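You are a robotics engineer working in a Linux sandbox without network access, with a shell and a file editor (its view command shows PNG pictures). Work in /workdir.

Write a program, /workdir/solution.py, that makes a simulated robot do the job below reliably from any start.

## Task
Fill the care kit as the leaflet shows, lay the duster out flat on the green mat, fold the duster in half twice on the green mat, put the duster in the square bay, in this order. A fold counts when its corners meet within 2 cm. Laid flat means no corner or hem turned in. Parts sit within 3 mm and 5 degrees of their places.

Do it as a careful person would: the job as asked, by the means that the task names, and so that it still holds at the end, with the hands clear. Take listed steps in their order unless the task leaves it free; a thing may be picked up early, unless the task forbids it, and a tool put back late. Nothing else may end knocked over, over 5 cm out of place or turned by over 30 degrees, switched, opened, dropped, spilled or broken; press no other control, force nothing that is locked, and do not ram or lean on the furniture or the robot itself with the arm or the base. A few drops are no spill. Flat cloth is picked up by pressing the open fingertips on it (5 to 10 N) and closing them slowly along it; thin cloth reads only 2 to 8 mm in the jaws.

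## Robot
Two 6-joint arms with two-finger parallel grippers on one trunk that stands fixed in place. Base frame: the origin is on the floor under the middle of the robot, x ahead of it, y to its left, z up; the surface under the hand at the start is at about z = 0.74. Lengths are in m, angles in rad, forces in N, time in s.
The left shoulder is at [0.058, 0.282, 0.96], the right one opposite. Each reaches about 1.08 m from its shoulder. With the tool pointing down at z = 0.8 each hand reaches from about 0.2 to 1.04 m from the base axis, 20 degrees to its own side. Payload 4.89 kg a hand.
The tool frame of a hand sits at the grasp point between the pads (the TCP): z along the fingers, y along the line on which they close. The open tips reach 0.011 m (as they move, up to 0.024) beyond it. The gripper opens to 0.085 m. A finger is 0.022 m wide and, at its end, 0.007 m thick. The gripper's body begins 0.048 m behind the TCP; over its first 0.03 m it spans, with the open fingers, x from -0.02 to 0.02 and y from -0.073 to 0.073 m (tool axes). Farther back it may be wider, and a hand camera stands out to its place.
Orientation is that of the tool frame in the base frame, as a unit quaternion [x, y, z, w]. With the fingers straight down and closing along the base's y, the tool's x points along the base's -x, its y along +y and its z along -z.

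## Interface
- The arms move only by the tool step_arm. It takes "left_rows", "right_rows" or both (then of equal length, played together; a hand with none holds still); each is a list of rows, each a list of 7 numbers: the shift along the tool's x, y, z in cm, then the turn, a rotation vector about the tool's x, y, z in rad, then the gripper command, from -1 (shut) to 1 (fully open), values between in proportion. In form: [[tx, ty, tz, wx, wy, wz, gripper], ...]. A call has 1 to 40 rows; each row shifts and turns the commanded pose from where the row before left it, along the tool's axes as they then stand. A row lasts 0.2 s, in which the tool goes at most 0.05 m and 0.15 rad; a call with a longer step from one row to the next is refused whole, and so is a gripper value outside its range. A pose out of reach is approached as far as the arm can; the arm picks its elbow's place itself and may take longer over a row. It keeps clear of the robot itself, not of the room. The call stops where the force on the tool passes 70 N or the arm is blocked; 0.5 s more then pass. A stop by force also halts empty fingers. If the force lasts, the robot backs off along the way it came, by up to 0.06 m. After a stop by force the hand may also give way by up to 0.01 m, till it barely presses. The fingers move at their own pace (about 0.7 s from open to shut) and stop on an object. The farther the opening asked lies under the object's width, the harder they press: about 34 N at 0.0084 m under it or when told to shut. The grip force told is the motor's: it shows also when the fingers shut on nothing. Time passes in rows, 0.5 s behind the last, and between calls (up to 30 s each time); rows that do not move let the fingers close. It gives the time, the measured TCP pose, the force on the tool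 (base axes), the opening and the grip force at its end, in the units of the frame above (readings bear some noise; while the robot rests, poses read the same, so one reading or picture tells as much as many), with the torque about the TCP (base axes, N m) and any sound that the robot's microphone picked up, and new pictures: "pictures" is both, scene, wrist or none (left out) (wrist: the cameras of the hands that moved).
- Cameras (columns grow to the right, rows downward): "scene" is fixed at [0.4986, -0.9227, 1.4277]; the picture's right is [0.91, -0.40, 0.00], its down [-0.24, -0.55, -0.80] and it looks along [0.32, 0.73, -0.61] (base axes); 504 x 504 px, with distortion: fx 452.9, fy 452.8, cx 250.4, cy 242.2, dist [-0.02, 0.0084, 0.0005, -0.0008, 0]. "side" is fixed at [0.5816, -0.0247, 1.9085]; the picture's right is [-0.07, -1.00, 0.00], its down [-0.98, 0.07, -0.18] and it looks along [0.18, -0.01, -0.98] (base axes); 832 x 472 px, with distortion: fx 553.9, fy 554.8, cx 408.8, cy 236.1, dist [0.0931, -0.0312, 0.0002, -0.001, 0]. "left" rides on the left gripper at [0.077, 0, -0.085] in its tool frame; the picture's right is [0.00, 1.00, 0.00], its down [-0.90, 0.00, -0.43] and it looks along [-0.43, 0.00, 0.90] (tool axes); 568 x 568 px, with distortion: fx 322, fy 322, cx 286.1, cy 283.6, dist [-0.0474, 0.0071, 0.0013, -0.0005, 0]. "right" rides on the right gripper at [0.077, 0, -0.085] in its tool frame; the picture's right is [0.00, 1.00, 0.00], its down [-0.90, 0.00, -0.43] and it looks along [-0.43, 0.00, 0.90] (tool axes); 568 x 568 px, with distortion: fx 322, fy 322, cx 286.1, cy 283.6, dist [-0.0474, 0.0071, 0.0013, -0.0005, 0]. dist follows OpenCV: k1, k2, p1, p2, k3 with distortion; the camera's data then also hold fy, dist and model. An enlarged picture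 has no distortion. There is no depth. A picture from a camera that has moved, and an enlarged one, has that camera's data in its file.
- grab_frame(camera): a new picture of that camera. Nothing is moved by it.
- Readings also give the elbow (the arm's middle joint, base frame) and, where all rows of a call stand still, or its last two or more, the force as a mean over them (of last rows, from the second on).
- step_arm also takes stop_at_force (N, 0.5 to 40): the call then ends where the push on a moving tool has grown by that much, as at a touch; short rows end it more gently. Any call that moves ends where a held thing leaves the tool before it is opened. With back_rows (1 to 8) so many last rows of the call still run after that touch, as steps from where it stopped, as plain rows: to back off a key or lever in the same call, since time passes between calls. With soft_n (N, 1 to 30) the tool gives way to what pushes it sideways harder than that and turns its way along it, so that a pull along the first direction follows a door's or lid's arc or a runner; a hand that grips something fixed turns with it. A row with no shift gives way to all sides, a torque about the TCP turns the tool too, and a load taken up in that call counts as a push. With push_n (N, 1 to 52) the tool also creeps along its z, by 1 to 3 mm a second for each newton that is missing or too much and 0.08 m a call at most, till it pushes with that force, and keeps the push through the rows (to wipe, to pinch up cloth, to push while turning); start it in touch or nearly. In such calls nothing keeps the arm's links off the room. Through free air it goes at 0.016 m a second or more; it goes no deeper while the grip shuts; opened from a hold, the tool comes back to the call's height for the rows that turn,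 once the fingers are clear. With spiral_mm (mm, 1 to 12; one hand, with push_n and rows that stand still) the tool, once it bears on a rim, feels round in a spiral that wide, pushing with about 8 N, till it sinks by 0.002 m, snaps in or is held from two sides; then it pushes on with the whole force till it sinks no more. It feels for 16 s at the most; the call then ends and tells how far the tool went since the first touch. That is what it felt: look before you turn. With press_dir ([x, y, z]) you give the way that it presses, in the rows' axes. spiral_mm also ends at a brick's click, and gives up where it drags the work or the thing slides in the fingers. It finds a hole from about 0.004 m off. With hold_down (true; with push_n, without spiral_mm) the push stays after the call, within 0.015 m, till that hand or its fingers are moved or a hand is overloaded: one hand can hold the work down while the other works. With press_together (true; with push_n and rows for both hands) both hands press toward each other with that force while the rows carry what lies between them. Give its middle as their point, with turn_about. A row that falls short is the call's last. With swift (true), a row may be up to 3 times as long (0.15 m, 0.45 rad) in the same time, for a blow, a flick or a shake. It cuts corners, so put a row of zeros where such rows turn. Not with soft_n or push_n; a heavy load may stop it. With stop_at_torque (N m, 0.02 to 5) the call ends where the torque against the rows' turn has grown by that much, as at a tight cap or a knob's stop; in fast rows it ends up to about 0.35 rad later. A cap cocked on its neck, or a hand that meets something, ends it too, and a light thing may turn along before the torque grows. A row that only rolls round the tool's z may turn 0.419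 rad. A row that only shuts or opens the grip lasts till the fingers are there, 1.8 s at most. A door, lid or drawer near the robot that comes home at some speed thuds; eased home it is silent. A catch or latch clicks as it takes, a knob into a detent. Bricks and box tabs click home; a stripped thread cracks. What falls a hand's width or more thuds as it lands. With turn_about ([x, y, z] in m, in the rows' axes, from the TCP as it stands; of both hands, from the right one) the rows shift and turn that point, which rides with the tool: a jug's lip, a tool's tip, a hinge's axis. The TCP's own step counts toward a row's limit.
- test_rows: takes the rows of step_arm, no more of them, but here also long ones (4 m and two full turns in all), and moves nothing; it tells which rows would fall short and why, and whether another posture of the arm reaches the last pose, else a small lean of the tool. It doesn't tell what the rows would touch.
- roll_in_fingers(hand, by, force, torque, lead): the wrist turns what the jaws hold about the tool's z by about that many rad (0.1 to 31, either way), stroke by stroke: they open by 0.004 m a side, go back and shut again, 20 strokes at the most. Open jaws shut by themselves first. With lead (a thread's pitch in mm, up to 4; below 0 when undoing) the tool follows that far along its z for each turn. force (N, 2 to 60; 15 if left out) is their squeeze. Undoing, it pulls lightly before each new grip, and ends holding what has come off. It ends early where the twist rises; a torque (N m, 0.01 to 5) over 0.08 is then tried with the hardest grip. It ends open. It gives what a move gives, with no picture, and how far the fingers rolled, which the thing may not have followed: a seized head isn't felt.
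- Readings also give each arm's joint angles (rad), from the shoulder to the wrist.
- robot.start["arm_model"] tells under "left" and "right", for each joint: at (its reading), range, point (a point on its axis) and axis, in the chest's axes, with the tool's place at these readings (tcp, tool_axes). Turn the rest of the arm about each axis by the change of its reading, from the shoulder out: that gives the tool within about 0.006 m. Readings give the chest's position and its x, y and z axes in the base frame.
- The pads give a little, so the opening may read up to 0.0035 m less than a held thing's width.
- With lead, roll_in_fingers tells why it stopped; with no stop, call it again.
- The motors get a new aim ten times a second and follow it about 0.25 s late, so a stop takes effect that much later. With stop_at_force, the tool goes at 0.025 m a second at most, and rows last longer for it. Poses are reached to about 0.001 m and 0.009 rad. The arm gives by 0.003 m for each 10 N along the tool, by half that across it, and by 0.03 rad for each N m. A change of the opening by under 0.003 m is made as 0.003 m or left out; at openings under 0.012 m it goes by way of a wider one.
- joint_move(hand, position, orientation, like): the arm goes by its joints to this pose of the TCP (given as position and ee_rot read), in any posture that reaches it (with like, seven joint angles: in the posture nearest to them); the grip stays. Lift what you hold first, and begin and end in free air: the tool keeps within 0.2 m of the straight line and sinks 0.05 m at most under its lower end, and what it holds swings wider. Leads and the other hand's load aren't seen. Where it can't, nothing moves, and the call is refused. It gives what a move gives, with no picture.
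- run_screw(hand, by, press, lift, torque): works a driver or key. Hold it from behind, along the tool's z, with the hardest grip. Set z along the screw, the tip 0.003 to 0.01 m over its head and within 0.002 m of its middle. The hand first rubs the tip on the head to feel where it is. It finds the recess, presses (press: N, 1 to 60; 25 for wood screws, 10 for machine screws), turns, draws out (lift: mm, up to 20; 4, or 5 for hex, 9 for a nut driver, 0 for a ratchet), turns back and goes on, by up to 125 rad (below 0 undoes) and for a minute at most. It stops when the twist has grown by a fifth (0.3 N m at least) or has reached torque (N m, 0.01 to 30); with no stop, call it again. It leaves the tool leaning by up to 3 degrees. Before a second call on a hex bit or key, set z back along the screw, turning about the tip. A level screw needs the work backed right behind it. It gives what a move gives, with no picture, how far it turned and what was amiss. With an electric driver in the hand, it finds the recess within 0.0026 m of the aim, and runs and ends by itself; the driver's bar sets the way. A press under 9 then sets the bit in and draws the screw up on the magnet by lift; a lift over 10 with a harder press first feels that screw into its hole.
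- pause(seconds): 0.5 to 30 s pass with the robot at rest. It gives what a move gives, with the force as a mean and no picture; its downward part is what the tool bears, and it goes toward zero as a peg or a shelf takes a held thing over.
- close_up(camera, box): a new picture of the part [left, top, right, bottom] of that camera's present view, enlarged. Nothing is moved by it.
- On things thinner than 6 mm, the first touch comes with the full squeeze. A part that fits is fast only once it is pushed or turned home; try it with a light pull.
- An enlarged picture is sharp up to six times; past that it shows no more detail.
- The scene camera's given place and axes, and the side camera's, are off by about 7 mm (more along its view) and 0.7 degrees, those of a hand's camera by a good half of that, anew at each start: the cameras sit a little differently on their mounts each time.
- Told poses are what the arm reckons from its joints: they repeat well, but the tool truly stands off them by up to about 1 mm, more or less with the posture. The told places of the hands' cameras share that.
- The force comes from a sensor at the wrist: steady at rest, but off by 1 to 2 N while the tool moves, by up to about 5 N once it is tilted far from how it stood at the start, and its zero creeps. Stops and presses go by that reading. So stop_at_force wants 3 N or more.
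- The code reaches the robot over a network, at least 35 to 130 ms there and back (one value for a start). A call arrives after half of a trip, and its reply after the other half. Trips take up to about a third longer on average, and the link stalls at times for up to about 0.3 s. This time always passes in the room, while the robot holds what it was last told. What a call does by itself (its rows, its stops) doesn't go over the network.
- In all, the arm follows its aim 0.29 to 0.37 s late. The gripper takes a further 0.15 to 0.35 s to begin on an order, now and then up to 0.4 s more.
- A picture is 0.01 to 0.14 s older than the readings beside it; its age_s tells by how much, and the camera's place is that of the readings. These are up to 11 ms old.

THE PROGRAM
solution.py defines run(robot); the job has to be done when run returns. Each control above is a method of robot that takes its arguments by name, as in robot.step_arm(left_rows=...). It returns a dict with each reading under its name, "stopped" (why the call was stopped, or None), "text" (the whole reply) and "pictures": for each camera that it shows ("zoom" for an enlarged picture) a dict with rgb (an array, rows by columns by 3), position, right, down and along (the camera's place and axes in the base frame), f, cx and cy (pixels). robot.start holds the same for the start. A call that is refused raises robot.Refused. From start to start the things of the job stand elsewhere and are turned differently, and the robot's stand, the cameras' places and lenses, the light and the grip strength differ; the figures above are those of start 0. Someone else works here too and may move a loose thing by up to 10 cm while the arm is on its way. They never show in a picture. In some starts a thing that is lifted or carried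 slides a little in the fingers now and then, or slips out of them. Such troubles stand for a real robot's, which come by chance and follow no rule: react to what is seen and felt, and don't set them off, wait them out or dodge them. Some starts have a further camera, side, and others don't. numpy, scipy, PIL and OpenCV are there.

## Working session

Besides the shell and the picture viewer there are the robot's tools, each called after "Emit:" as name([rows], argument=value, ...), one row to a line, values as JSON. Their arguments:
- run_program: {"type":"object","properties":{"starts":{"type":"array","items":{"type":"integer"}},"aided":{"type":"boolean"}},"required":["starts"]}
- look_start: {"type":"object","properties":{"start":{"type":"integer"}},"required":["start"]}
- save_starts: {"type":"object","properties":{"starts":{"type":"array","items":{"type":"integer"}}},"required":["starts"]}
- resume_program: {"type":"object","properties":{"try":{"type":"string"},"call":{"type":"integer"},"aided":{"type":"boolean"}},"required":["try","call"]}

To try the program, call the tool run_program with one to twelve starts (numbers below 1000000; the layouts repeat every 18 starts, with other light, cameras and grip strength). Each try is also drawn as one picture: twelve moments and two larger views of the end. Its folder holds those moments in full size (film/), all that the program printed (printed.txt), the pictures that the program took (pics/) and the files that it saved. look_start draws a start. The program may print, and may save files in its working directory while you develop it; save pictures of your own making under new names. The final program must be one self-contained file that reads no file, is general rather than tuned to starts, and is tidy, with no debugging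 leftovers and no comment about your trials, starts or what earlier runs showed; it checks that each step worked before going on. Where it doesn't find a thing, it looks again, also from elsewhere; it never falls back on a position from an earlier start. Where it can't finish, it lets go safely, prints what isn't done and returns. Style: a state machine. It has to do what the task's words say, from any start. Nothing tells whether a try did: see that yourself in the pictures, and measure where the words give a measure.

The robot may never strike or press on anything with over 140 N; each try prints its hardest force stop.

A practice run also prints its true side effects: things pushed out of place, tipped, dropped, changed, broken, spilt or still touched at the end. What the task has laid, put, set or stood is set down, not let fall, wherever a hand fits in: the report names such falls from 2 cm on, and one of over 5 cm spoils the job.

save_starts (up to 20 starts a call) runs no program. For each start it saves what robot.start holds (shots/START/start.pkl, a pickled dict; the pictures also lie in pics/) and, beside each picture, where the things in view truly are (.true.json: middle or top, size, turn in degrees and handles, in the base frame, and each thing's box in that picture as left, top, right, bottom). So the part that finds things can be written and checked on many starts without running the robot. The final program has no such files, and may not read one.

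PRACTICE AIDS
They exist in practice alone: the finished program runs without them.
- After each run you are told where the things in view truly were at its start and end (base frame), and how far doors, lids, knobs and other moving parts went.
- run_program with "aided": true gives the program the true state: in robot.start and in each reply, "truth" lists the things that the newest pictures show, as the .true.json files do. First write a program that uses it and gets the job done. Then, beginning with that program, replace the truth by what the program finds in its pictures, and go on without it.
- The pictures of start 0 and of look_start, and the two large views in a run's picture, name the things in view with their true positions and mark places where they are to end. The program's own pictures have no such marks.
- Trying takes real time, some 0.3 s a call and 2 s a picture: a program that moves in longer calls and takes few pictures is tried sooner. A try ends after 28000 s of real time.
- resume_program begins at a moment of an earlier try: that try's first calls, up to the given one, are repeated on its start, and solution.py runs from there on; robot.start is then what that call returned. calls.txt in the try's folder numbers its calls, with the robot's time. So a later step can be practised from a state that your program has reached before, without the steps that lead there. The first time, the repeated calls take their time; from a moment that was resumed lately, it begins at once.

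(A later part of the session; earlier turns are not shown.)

View /workdir/dev/m.png

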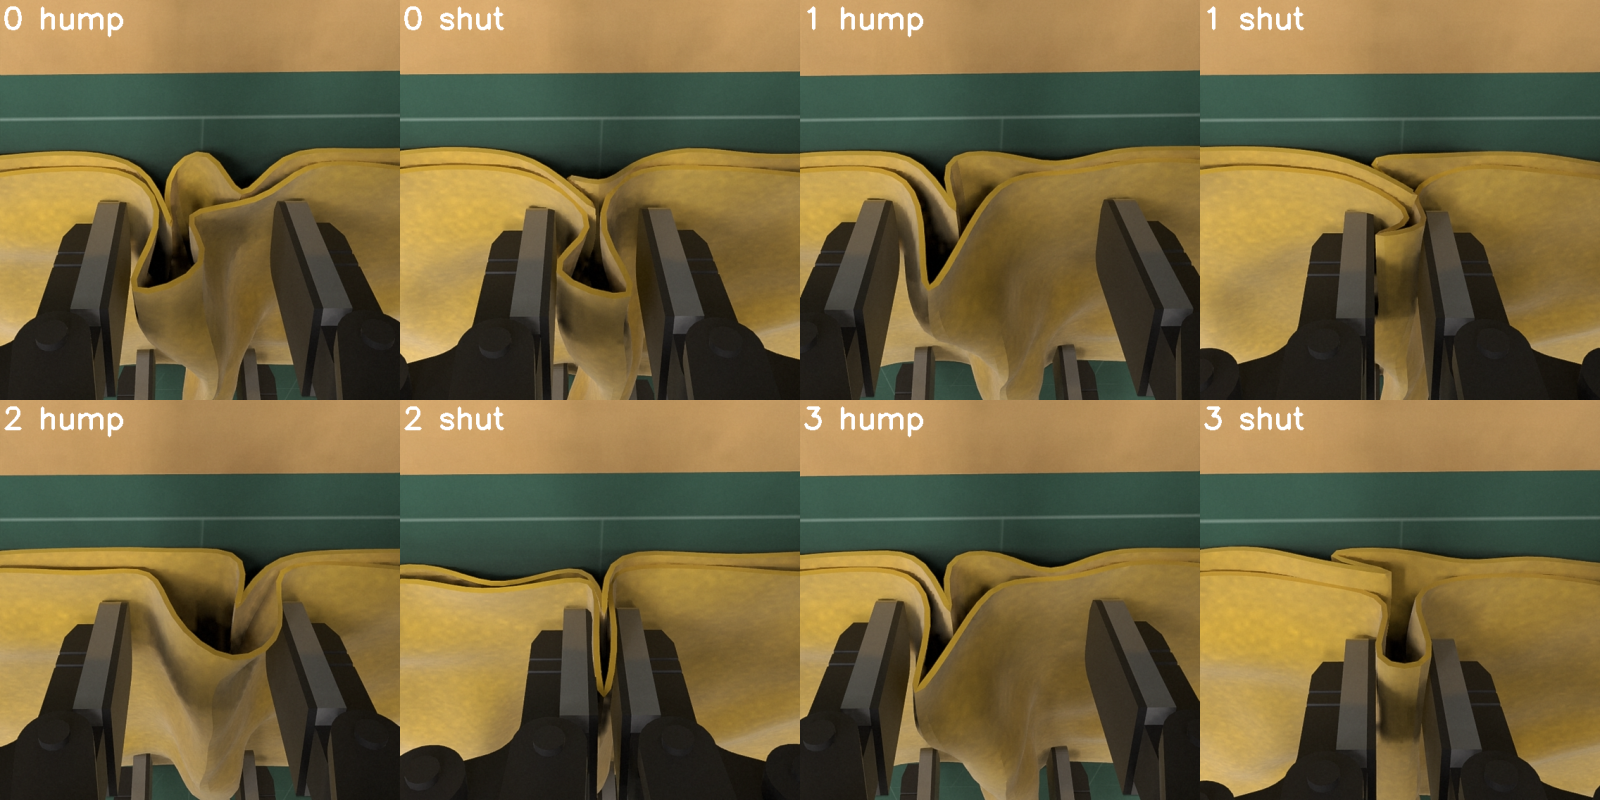

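```bash
cd /workdir; wc -l src/*.py dev/*.py; cat src/a_head.py src/m_arms.py
```

```text
    88 src/a_head.py
   220 src/b_view.py
   122 src/c_parts.py
    69 src/d_tray.py
   109 src/e_shape.py
   136 src/m_arms.py
    68 src/n_station.py
   319 src/p_kit.py
   205 src/q_cloth.py
   279 src/r_spread.py
   178 src/s_fold.py
    25 src/y_run.py
    49 dev/base.py
     1 dev/check.py
   120 dev/devrun.py
    21 dev/edge.py
    22 dev/exp.py
    69 dev/exp48.py
    20 dev/f1.py
    11 dev/f2.py
    12 dev/fs.py
    12 dev/head.py
    24 dev/lib.py
    98 dev/mo.py
    14 dev/mont.py
    23 dev/ops.py
    11 dev/pinches.py
   197 dev/q_cloth_old.py
   235 dev/r_spread_old.py
   113 dev/s_fold_old.py
   178 dev/s_fold_old2.py
    11 dev/sheet.py
    14 dev/t_cal.py
    21 dev/t_corner.py
    36 dev/t_paint.py
    32 dev/t_pair.py
    17 dev/t_parts.py
    17 dev/t_shape.py
    33 dev/t_tray.py
    23 dev/t_tray2.py
    22 dev/t_tray3.py
     7 dev/v1.py
    12 dev/v2.py
    23 dev/v3.py
    15 dev/v4.py
     9 dev/v5.py
     3 dev/v6.py
    11 dev/v7.py
     3 dev/z.py
  3357 total
"""Fills the leather care kit, then spreads, folds and packs the duster.

The job is a state machine (see Job.run). Every state looks before it acts, checks its own
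result and names the state that follows. All places come from the hand cameras, which are
first calibrated on the edges of the green mat.
"""
from collections import Counter, namedtuple

import cv2
import numpy as np
from scipy import ndimage
from scipy.optimize import least_squares
from scipy.spatial.transform import Rotation as Rot

HANDS = ("left", "right")
SIDE = {"left": 1.0, "right": -1.0}
UP = np.array([0.0, 0.0, 1.0])

BENCH_Z = 0.74
MAT_SIDE = 0.38
DUSTER_SIDE = 0.30


# ---------------------------------------------------------------- geometry

def unit(v):
    v = np.asarray(v, float)
    return v / (np.linalg.norm(v, axis=-1, keepdims=True) + 1e-12)


def norm(v):
    return np.linalg.norm(v, axis=-1)


def heading(angle):
    return np.array([np.cos(angle), np.sin(angle)])


def bearing(v):
    return float(np.arctan2(v[1], v[0]))


def across(v):
    """The plane vector v turned a quarter turn to the left."""
    v = np.asarray(v, float)
    return np.stack([-v[..., 1], v[..., 0]], -1)


def wrap(angle, period=2 * np.pi):
    return (angle + period / 2) % period - period / 2


def lifted(xy, height=0.0):
    """Plane points as space points, so high over the bench."""
    xy = np.asarray(xy, float)[..., :2]
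    return np.concatenate([xy, np.full(xy.shape[:-1] + (1,), BENCH_Z + height)], -1)


def placed(local, pose):
    """Points given in a thing's own plane frame, for the thing at pose (x, y, yaw)."""
    local = np.asarray(local, float)
    ahead = heading(pose[2])
    return np.asarray(pose[:2]) + local[..., :1] * ahead + local[..., 1:2] * across(ahead)


def box_outline(half_x, half_y, count, trim=0.0):
    """Points on a centred rectangle, and their outward normals."""
    run = np.linspace(-1, 1, count)[:, None]
    points, normals = [], []
    for normal, out, along in (((1, 0), half_x, half_y), ((-1, 0), half_x, half_y),
                               ((0, 1), half_y, half_x), ((0, -1), half_y, half_x)):
        points.append(np.multiply(normal, out) + run * across(normal) * (along - trim))
        normals.append(np.tile(normal, (count, 1)))
    return np.concatenate(points), np.concatenate(normals).astype(float)


def ring(count):
    angles = np.arange(count) * 2 * np.pi / count
    return np.stack([np.cos(angles), np.sin(angles)], -1)


def gap_to_segment(point, a, b):
    share = np.clip(np.sum((point - a) * (b - a), -1) / (np.sum((b - a) ** 2) + 1e-12), 0, 1)
    return norm(point - a - np.multiply.outer(share, b - a))


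class Trouble(Exception):
    """A step cannot be done."""


# ---------------------------------------------------------------- moving the hands

OPEN, SHUT = 0.085, 0.0
TRAVEL, CARRY, CREEP = 0.22, 0.09, 0.02
CLEAR = 0.135
MOST_ROLL = 2.95
ARM_FOOT = {hand: np.array([0.06, 0.42 * SIDE[hand]]) for hand in HANDS}

# A waypoint. What is None stays as it is; gap is the opening asked from its first row on.
Aim = namedtuple("Aim", "place turn gap speed rows", defaults=(None, None, None, TRAVEL, 1))


def tool(yaw=0.0):
    """Fingers down and turned by yaw."""
    return Rot.from_euler("z", yaw) * Rot.from_quat([0, 1, 0, 0])


def leaning(toward):
    """The turn that makes upright fingers point toward this plane vector, by its length in rad."""
    return Rot.from_rotvec([toward[1], -toward[0], 0])


def tip_reach(gap):
    """How far the fingertips stand beyond the TCP at this opening."""
    return np.interp(gap, (0.03, 0.045, 0.06, OPEN), (0.0245, 0.023, 0.0195, 0.0105))


def yaw_of(turn):
    return bearing(-turn.apply((1, 0, 0)))


def stretch_of(hand, xy):
    return norm(np.asarray(xy)[..., :2] - ARM_FOOT[hand])


def arm_bearing(hand, xy):
    """The way in which the arm points when its hand is upright over xy."""
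    return bearing(np.asarray(xy)[:2] - ARM_FOOT[hand]) + SIDE[hand] * np.arcsin(0.133 / stretch_of(hand, xy))


def roll_of(hand, xy, yaw):
    """How far the wrist is rolled for this yaw over xy."""
    return wrap(yaw - arm_bearing(hand, xy))


def unwound(hand, xy, yaw):
    """The same yaw, within the one full turn through which the wrist can roll."""
    return arm_bearing(hand, xy) + roll_of(hand, xy, yaw)


def room_between(places):
    """How far the two arms stay apart, seen from above, with the hands upright at these places."""
    lines = []
    for hand, xy in zip(HANDS, places):
        way = heading(arm_bearing(hand, xy))
        wrist = xy - 0.1 * way
        forearm = wrist + SIDE[hand] * 0.133 * across(way)
        lines.append(np.vstack([np.linspace(xy, wrist, 4), np.linspace(wrist, forearm, 5),
                                np.linspace(forearm, forearm - 0.4 * way, 12)]))
    return norm(lines[0][:, None] - lines[1]).min()


class Arms:
    """Plays waypoints given in the base frame, and keeps the latest readings."""

    def __init__(self, robot):
        self.robot = robot
        self.reading = robot.start
        self.gap = dict.fromkeys(HANDS, OPEN)

    def place(self, hand):
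        return np.array(self.reading[hand + "_position"], float)

    def turn(self, hand):
        return Rot.from_quat(self.reading[hand + "_ee_rot"])

    def width(self, hand):
        return self.reading[hand + "_gripper_width"]

    def force(self, hand):
        return np.array(self.reading[hand + "_wrist_force"], float)

    def reached(self, hand, aim):
        return norm(self.place(hand) - aim.place) < 0.02

    def rows(self, paths):
        """The rows of step_arm for each hand's list of aims; the lists are played together."""
        at = {hand: (self.place(hand), self.turn(hand)) for hand in paths}
        rows = {hand: [] for hand in paths}
        for aims in zip(*paths.values()):
            legs, count = {}, 1
            for hand, aim in zip(paths, aims):
                place, turn = at[hand]
                at[hand] = (place if aim.place is None else np.asarray(aim.place, float),
                            turn if aim.turn is None else aim.turn)
                self.gap[hand] = self.gap[hand] if aim.gap is None else aim.gap
                shift, twist = at[hand][0] - place, (turn.inv() * at[hand][1]).as_rotvec()
                legs[hand] = turn, shift, twist
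                count = max(count, aim.rows, int(np.ceil(max(norm(shift) / aim.speed * 5, norm(twist) / 0.14))))
            for hand, (turn, shift, twist) in legs.items():
                grip = np.clip(2 * self.gap[hand] / OPEN - 1, -1, 1)
                for row in range(count):
                    step = (turn * Rot.from_rotvec(twist * row / count)).inv().apply(shift * 100 / count)
                    rows[hand].append([float(v) for v in (*step, *(twist / count), grip)])
        return rows

    def together(self, paths, **options):
        """Moves the hands. Tells whether all rows were played."""
        rows = self.rows(paths)
        for first in range(0, max(map(len, rows.values())), 40):
            part = {hand + "_rows": rows[hand][first:first + 40] for hand in rows}
            self.reading = self.robot.step_arm(**part, **options)
            if self.reading["stopped"]:
                return False
        return True

    def move(self, hand, *aims, **options):
        return self.together({hand: aims}, **options)

    def approach(self, hand, place, turn=None, gap=None):
        """Aims that lead a hand to a place over the top of all that stands on the bench."""
        here, level = self.place(hand), BENCH_Z + CLEAR
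        first, last = (np.append(end[:2], max(end[2], level)) for end in (here, place))
        turn = self.turn(hand) if turn is None else turn
        halfway = tool((unwound(hand, here, yaw_of(self.turn(hand))) + unwound(hand, place, yaw_of(turn))) / 2)
        return [Aim(first), Aim((first + last) / 2, halfway, gap), Aim(last, turn), Aim(place)]

    def settle(self, hand, place, turn, tolerance):
        """Corrects the hand's pose until the readings agree with it."""
        for _ in range(5):
            if norm((self.place(hand) - place)[:2]) < tolerance and (self.turn(hand).inv() * turn).magnitude() < 0.006:
                break
            if not self.move(hand, Aim(place, turn), Aim()):
                break
```

```bash
cd /workdir; cat src/q_cloth.py src/s_fold.py
```

```text
# ---------------------------------------------------------------- handling the duster

# Where the fingertips are to meet, along which line they close, and from what opening.
# With stay, the hand follows so that the finger that closing points to stays in its place.
Pinch = namedtuple("Pinch", "xy closing gap stay", defaults=(0.0,))


def reach_at(height):
    """How far from its foot an upright hand reaches with its TCP so high over the bench."""
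    return np.interp(height, (0.03, 0.13, 0.33, 0.43), (0.912, 0.895, 0.835, 0.775))


class Duster:
    """Finding, pinching, carrying and letting go of the duster. Places are those of the fingertips."""

    def __init__(self, station):
        self.station, self.arms = station, station.arms
        self.yaw = dict.fromkeys(HANDS, 0.0)
        self.lean = dict.fromkeys(HANDS, np.zeros(2))
        self.shape = self.expected = None

    # ---- looking

    def find(self):
        """Looks for the duster, first where it is expected, and keeps its whole outline."""
        station = self.station
        if any(lean.any() for lean in self.lean.values()):
            station.rest(*HANDS)
            self.lean = dict.fromkeys(HANDS, np.zeros(2))
        places = [station.on_mat(*place) for place in ((0.06, 0.3), (0.0, 0.0), (0.0, -0.35), (0.0, 0.5))]
        for place in [self.expected] * (self.expected is not None) + places:
            shape = self.outline([self.look_at(place)])
            if shape.found and len(shape.unseen):
                place = shape.unseen.mean(0)
                shape = self.outline(shape.views + [self.look_at(place, np.pi / 2 * (place[0] > shape.middle[0]))])
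            if shape.found:
                self.shape, self.expected = shape, shape.middle
                return shape
        raise Trouble("the duster is not to be seen")

    def outline(self, views):
        return Shape(views, Plan(self.station.on_mat(0.06, 0.0), 0.32, 0.75, 0.002))

    def look_at(self, xy, turned=0.0):
        hand = HANDS[int(xy[1] < 0)]
        return self.station.look(hand, (max(xy[0], 0.7), xy[1] + SIDE[hand] * 0.02), 0.33, -SIDE[hand] * turned)

    def look_at_corners(self):
        """Adds a view from straight above each corner, in which a raised corner does not pass for a flat one."""
        views = list(self.shape.views)
        for corner in sorted(self.shape.box_corners(), key=lambda corner: corner.xy[1]):
            hand = HANDS[int(corner.xy[1] < self.shape.middle[1])]
            views.append(self.station.look(hand, corner.xy + 0.077 * corner.inward, 0.15, bearing(corner.inward)))
        shape = self.outline(views)
        self.shape = shape if shape.found else self.find()
        return self.shape

    # ---- handling

    def tips(self, hand):
        return self.arms.place(hand) + self.arms.turn(hand).apply(tip_reach(self.arms.gap[hand]) * UP)

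    def aim(self, hand, xy, height, trail=(0.0, 0.0), gap=SHUT, level=False, **options):
        """Fingertips to a place, pointing toward trail, and leaning outward as far as they must to reach it.

        With level they lean outward only in the way that keeps both fingertips equally low.
        """
        out = np.asarray(xy[:2]) - 0.24 * (self.lean[hand] + trail) - ARM_FOOT[hand]
        way = heading(self.yaw[hand]) if level else unit(out)
        share, most = way @ unit(out), 0.6 if level else 0.95
        more = max(norm(out) - reach_at(height + 0.025), 0) / 0.22 * share / max(share ** 2, 0.05)
        turn = leaning(trail + np.clip(more, -most, most) * way) * leaning(self.lean[hand]) * tool(self.yaw[hand])
        low_edge = 0.011 * abs(turn.apply((1, 0, 0))[2])
        return Aim(lifted(xy, height + low_edge) - turn.apply(tip_reach(gap) * UP), turn, gap, **options)

    def face(self, hand, xy, closing, inward=None):
        """Sets the hand's yaw so that it closes along a line, if it can with its camera on the side away from inward."""
        ahead = across(closing)
        inward = heading(-SIDE[hand] * 0.6) if inward is None else inward
        yaw = bearing(ahead if ahead @ inward > 0 else -ahead)
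        self.yaw[hand] = unwound(hand, xy, yaw if abs(roll_of(hand, xy, yaw)) < MOST_ROLL else yaw + np.pi)

    def holds(self, hand):
        return self.arms.gap[hand] == SHUT and self.arms.width(hand) > 0.0007

    def hover(self, aims):
        """Brings the hands from above to these aims. Tells whether they are there."""
        done = self.arms.together({h: self.arms.approach(h, aim.place, aim.turn, aim.gap) for h, aim in aims.items()})
        return done and all(self.arms.reached(h, aim) for h, aim in aims.items())

    def pinch(self, pinches, over=0.02):
        """Presses the open fingertips on the cloth and closes them along it. Tells whether all hands hold cloth."""
        arms = self.arms
        if len(pinches) == 1:
            (hand, pinch), = pinches.items()
            self.face(hand, pinch.xy, pinch.closing)
            self.station.make_room(hand, pinch.xy)
        else:
            for hand, other in zip(HANDS, HANDS[::-1]):
                self.face(hand, pinches[hand].xy, pinches[hand].closing, pinches[other].xy - pinches[hand].xy)
            self.station.rest(*HANDS)
        above = {h: self.aim(h, p.xy, over, gap=p.gap, level=True) for h, p in pinches.items()}
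        if not self.hover(above):
            return False
        arms.together({h: [self.aim(h, p.xy, 0.003, gap=p.gap, level=True, speed=CREEP)] for h, p in pinches.items()},
                      stop_at_force=4)
        arms.together({h: [Aim(rows=2)] for h in pinches}, push_n=9)
        arms.together({h: self.stroke(h, p) for h, p in pinches.items()}, push_n=9)
        return all(map(self.holds, pinches))

    def stroke(self, hand, pinch):
        """Aims that shut the fingers slowly."""
        way = pinch.gap - 0.013
        shift = np.append((pinch.stay * way / 2 + 0.0005) * pinch.closing, 0.0)
        return [Aim(self.arms.place(hand) + share * shift, gap=pinch.gap - share * way)
                for share in (0.25, 0.5, 0.75, 1.0)] + [Aim(gap=SHUT, rows=2)]

    def carry(self, ways, **options):
        """Leads the fingertips along ways, lists of (xy, height). Tells whether the cloth is still held."""
        return self.follow({h: [self.aim(h, *point, **options) for point in way] for h, way in ways.items()})

    def follow(self, paths):
        return self.arms.together(paths) and all(self.holds(h) and self.arms.reached(h, paths[h][-1]) for h in paths)

    def swing(self, xy, direction):
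        """Carries what hangs between the hands to xy, turning it so that the line from right to left has this direction."""
        left, right = (self.tips(hand) for hand in HANDS)
        middle, half, height = (left + right)[:2] / 2, norm((left - right)[:2]) / 2, left[2] - BENCH_Z
        step = wrap(direction - bearing(left - right)) / 5
        paths = {hand: [] for hand in HANDS}
        for count in range(1, 6):
            for hand in HANDS:
                self.yaw[hand] += step
                self.lean[hand] = placed(self.lean[hand], (0, 0, step))
                place = middle + count / 5 * (xy - middle) + SIDE[hand] * half * heading(direction - (5 - count) * step)
                paths[hand].append(self.aim(hand, place, height, speed=0.1))
        return self.follow(paths)

    def let_go(self, hands, gap=0.036, floor=0.004):
        """Lowers the hands until they touch or are at floor, opens them and lifts them."""
        arms = self.arms
        here = {h: self.tips(h) for h in hands}
        if any(place[2] > BENCH_Z + floor + 0.025 for place in here.values()):
            arms.together({h: [self.aim(h, here[h], floor + 0.025, level=True, speed=CARRY)] for h in hands})
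        arms.together({h: [self.aim(h, here[h], floor, level=True, speed=CREEP)] for h in hands}, stop_at_force=3)
        arms.together({h: [Aim(gap=gap)] for h in hands})
        arms.together({h: [Aim(arms.place(h) + rise * UP, speed=speed) for rise, speed in ((0.02, 0.05), (0.07, CARRY))]
                       for h in hands})

    def slide(self, ways, gap=SHUT, turn=0.0):
        """Presses the fingertips on the cloth and slides it over the mat, along ways that are lists of places."""
        arms = self.arms
        if self.hover({h: self.aim(h, way[0], 0.03, gap=gap) for h, way in ways.items()}):
            arms.together({h: [self.aim(h, way[0], 0.001, gap=gap, speed=CREEP)] for h, way in ways.items()}, stop_at_force=3)
            paths = {h: [Aim(rows=2)] for h in ways}
            for hand, way in ways.items():
                step, height = turn / (len(way) - 1), self.tips(hand)[2] - BENCH_Z
                for xy in way[1:]:
                    self.yaw[hand] += step
                    paths[hand].append(self.aim(hand, xy, height, gap=gap, speed=0.04, rows=int(abs(step) / 0.1)))
            arms.together(paths, push_n=4)
        arms.together({h: [Aim(arms.place(h) + 0.06 * UP, speed=CARRY)] for h in ways})

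    def slide_by_both(self, ways, turn=0.0):
        """The same with both hands, their cameras facing each other."""
        self.station.rest(*HANDS)
        for hand, other in zip(HANDS, HANDS[::-1]):
            inward = ways[other][0] - ways[hand][0]
            self.face(hand, ways[hand][0], across(inward), inward)
        self.slide(ways, turn=turn)

    def slip_off(self, hands, gap=0.016):
        """Opens the leaning fingers a little and draws them back off the cloth."""
        arms = self.arms
        arms.together({h: [Aim(gap=gap)] for h in hands})
        back = {h: arms.place(h) - 0.025 * arms.turn(h).apply(UP) for h in hands}
        arms.together({h: [Aim(back[h], speed=0.04), Aim(lifted(self.tips(h), 0.12), leaning(self.lean[h]) * tool(self.yaw[h]))]
                       for h in hands})

    def brush(self, corner):
        """Skims outward over a corner with the shut fingers, which turns it back if it stands up."""
        hand = min(HANDS, key=lambda h: stretch_of(h, corner.xy))
        start, end = corner.xy + 0.045 * corner.inward, corner.xy - 0.006 * corner.inward
        self.face(hand, corner.xy, corner.inward)
        self.station.make_room(hand, corner.xy)
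        if self.hover({hand: self.aim(hand, start, 0.02)}):
            self.arms.move(hand, *(self.aim(hand, xy, 0.004, speed=CREEP) for xy in (start, end)), stop_at_force=4)
        self.arms.move(hand, Aim(self.arms.place(hand) + 0.04 * UP, speed=CARRY))

    def shake(self, hand):
        swing = 100 * self.arms.turn(hand).inv().apply((0.0, 0.1, 0.0))
        rows = [[*(way * swing).tolist(), 0, 0, 0, -1] for way in (1, -1) * 3]
        self.arms.reading = self.arms.robot.step_arm(**{hand + "_rows": rows}, swift=True)

    def pull_taut(self):
        """Moves the hands apart until the cloth pulls. Gives half their distance."""
        def half():
            return (self.tips("left") - self.tips("right"))[1] / 2

        way = min(0.205 - half(), 0.06)
        self.arms.together({h: [Aim(self.arms.place(h) + (0, SIDE[h] * way, 0), speed=CREEP / 2)] for h in HANDS},
                           stop_at_force=3)
        return half() - 0.003


# ---------------------------------------------------------------- folding and packing the duster

class Folding:
    """The states that fold the flat duster twice and lay it in the bay.

    Each fold is made as with a towel: the cloth is pinched on the crease and raised until its
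    halves hang together, then drawn in over the edge of the bench, so that no hem is tucked under.
    """

    def __init__(self, duster, kit, spreading):
        self.duster, self.kit, self.spreading, self.station = duster, kit, spreading, duster.station
        self.then = None
        self.folds = self.restarts = self.misses = 0
        self.packed = False

    # ---- states

    def fold_once(self):
        duster, shape = self.duster, self.duster.shape
        ahead = heading(shape.pose[2])
        pinches = {}
        for hand in HANDS:
            outward = SIDE[hand] * across(ahead)
            ends = [tip.xy for tip in shape.tips if (tip.xy - shape.middle) @ outward > 0]
            pinches[hand] = Pinch(shape.nearest(np.mean(ends, 0)) - 0.014 * outward, ahead, V.get('gap1', 0.04))
        self.fold(pinches, self.spreading.home[1] - self.station.mat[1], V.get('trail1', 0.45), -0.035, V.get('edge1', True))
        return self.check_strip

    def check_strip(self):
        shape = self.duster.find()
        if self.is_folded(shape, 1, slack=0.008) and self.is_folded(self.duster.look_at_corners(), 1):
            self.folds = 1
            return self.fold_again
        return self.start_over

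    def fold_again(self):
        duster, shape = self.duster, self.duster.shape
        ahead = heading(shape.pose[2])
        near, far = HANDS if self.station.mat[1] < 0 else HANDS[::-1]
        insets = (0.022, 0.016) if V.get('edge1', True) else (0.016, 0.022)
        offsets = {near: insets[0] - shape.half[0], far: shape.half[0] - insets[1]}
        duster.lean[near] = 0.4 * ahead
        pinches = {h: Pinch(placed((offsets[h], 0.0), shape.pose), across(ahead), V.get('gap2', 0.065)) for h in HANDS}
        left = np.clip(-0.04 * SIDE[near] - self.station.mat[1], -0.09, 0.09)
        if self.fold(pinches, left, V.get('trail2', 0.6), -0.05, V.get('edge2', True)):
            return self.turn_packet
        return self.check_strip if self.may_repeat() else self.start_over

    def turn_packet(self):
        """Slides the packet well onto the mat and turns it, so that its last crease faces the robot."""
        duster, station = self.duster, self.station
        self.kit.view_pockets()
        shape = duster.find()
        if not self.is_folded(shape, 2, slack=0.008):
            return self.start_over
        station.rest("left")
        duster.yaw["right"] = shape.pose[2] + 2.7
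        duster.expected = station.on_mat(-0.08, 0.03)
        duster.slide({"right": np.linspace(shape.pose[:2], duster.expected, 3)}, gap=0.08, turn=station.mat[2] - shape.pose[2] - np.pi)
        return self.check_packet

    def check_packet(self):
        shape = self.duster.find()
        if self.is_folded(shape, 2, slack=0.008) and self.is_folded(self.duster.look_at_corners(), 2):
            self.folds = 2
            return self.pack
        return self.start_over

    def pack(self):
        """Takes the packet by its crease, swings it round on the mat and draws it over the rim into the bay."""
        duster, tray, yaw = self.duster, self.kit.tray, self.station.mat[2]
        hook = V.get('hook', lambda tag: None)
        if self.feed_into_jaws():
            hook('grip')
            tail, goal = duster.tips("right")[:2] + 0.12 * heading(yaw), placed(BAY_MIDDLE + (0.0, 0.28), tray)
            path = [duster.aim("right", duster.tips("right") - 0.015 * lifted(heading(yaw)), 0.04, heading(yaw), speed=0.06)]
            for share in np.linspace(0.2, 1.0, 5):
                angle = yaw + share * (tray[2] + np.pi / 2 - yaw)
                duster.yaw["right"] = angle - np.pi / 2
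                path.append(duster.aim("right", tail + share * (goal - tail) - 0.135 * heading(angle), 0.04, 0.8 * heading(angle), speed=0.08))
            duster.expected = placed(BAY_MIDDLE, tray)
            if duster.follow({"right": path}):
                hook('swung')
                duster.carry({"right": [(placed(BAY_MIDDLE + (0.0, y), tray), height, lean * heading(angle))
                                        for y, height, lean in ((0.1, 0.06, 0.7), (-0.02, 0.05, 0.7), (-0.042, 0.02, 0.55))]}, speed=0.08)
                hook('down')
        duster.slip_off(["right"])
        return self.check_bay

    def check_bay(self):
        shape = self.duster.find()
        bay = np.append(placed(BAY_MIDDLE, self.kit.tray), self.kit.tray[2])
        if shape.lies_within(bay, BAY_HALF) and self.is_folded(shape, 2, slack=0.004):
            self.packed = True
            return self.then
        on_mat = shape.lies_within(self.station.mat, MAT_SIDE / 2)
        return self.check_packet if on_mat and self.may_repeat() else self.start_over

    def start_over(self):
        """A fold that is not right is not mended: the duster is spread again."""
        self.restarts += 1
        if self.restarts > V.get('restarts', 12):
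            raise Trouble("the duster's corners cannot be made to meet")
        self.folds = self.misses = 0
        self.spreading.forget()
        return self.fetch if self.kit.over_tray(self.duster.shape.outline, 0.0).any() else self.spreading.survey

    def fetch(self):
        """Brings the duster back from the tray to the mat."""
        duster, shape, kit = self.duster, self.duster.shape, self.kit
        spots = shape.middle + np.multiply.outer((0.0, 0.35, 0.7), shape.outline[::10] - shape.middle).reshape(-1, 2)
        room = kit.hand_room(spots, 0.0, 0.05, TRAY_FLOOR, kit.obstacles()).min(-1)
        xy = spots[np.argmax(np.minimum(room, 0.03) + 0.1 * spots[:, 1])]
        held = duster.pinch({"right": Pinch(xy, heading(np.pi / 2), 0.05)}, over=0.06)
        if held:
            duster.expected = home = self.spreading.home
            duster.carry({"right": [(xy, 0.2), (home - (0.0, 0.05), 0.25), (home + (0.0, 0.08), 0.03)]})
        duster.let_go(["right"])
        duster.find()
        return self.spreading.survey if held else self.start_over

    # ---- handling and judging

    def fold(self, pinches, left, trail, end, edge):
        """Hangs the duster from its crease and lays it on the mat, so far to the left of the middle."""
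        duster, station = self.duster, self.station
        done = duster.pinch(pinches)
        half = norm(duster.tips("left")[:2] - duster.tips("right")[:2]) / 2

        def both(*points):
            return {h: [(station.on_mat(ahead, left + SIDE[h] * half), height, (-lean, 0.0)) for ahead, height, lean in points]
                    for h in HANDS}

        done = done and duster.carry({h: [(duster.tips(h)[:2], 0.15)] for h in HANDS}, speed=0.06)
        done = done and duster.swing(station.on_mat(station.edge - 0.04 if edge else 0.07, left), station.mat[2] + np.pi / 2)
        if edge:
            done = done and duster.carry(both((station.edge - 0.04, 0.04, 0.0), (station.edge + 0.025, 0.025, trail / 2),
                                              (station.edge + 0.065, 0.02, trail), (end - 0.015, 0.02, trail), (end, 0.012, trail)), speed=0.07)
        else:
            done = done and duster.carry(both((0.05, 0.135, -trail), (-0.06, 0.07, -trail), (-0.125, 0.012, -trail)), speed=0.07)
        duster.expected = station.on_mat(-0.08, left)
        if done:
            duster.slip_off(HANDS)
        else:
            duster.let_go(HANDS)
        return done

    def feed_into_jaws(self):
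        """The right hand waits level with the bench, at its edge, and the left slides the packet in: so all layers are held."""
        duster, station, shape = self.duster, self.station, self.duster.shape
        ahead, mouth = heading(station.mat[2]), station.on_mat(station.edge - 0.004, 0.03)

        def jaws(gap, back=0.0, **options):
            return duster.aim("right", mouth - back * ahead, gap / 2 - 0.004, 1.47 * ahead, gap, **options)

        station.rest("left")
        duster.yaw = {"left": shape.pose[2] - 2.7, "right": station.mat[2] - np.pi / 2}
        if not (duster.hover({"right": jaws(0.036, 0.02)}) and duster.arms.move("right", jaws(0.036, speed=CREEP), stop_at_force=6)):
            return False
        duster.expected = mouth + (shape.half[0] - V.get('deep', 0.03)) * ahead
        duster.slide({"left": np.linspace(shape.pose[:2], duster.expected, 3)}, gap=0.08, turn=station.mat[2] - shape.pose[2])
        V.get('hook', lambda tag: None)('fed')
        duster.arms.move("right", jaws(0.024, rows=2), jaws(0.012, rows=2), Aim(gap=SHUT, rows=3))
        station.rest("left")
        return duster.holds("right")

    def may_repeat(self):
        self.misses += 1
        return self.misses < 4

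    @staticmethod
    def is_folded(shape, folds, slack=0.0):
        """Whether the outline is the rectangle of so many folds. Corners that miss each other widen or fray it."""
        slack += V.get('slack', 0.0)
        sides = 2 * shape.half - DUSTER_SIDE / np.array([2, folds])
        return (sides > -0.014 - slack).all() and (sides < 0.006 + slack).all() and shape.flaw < 0.008 + slack
```

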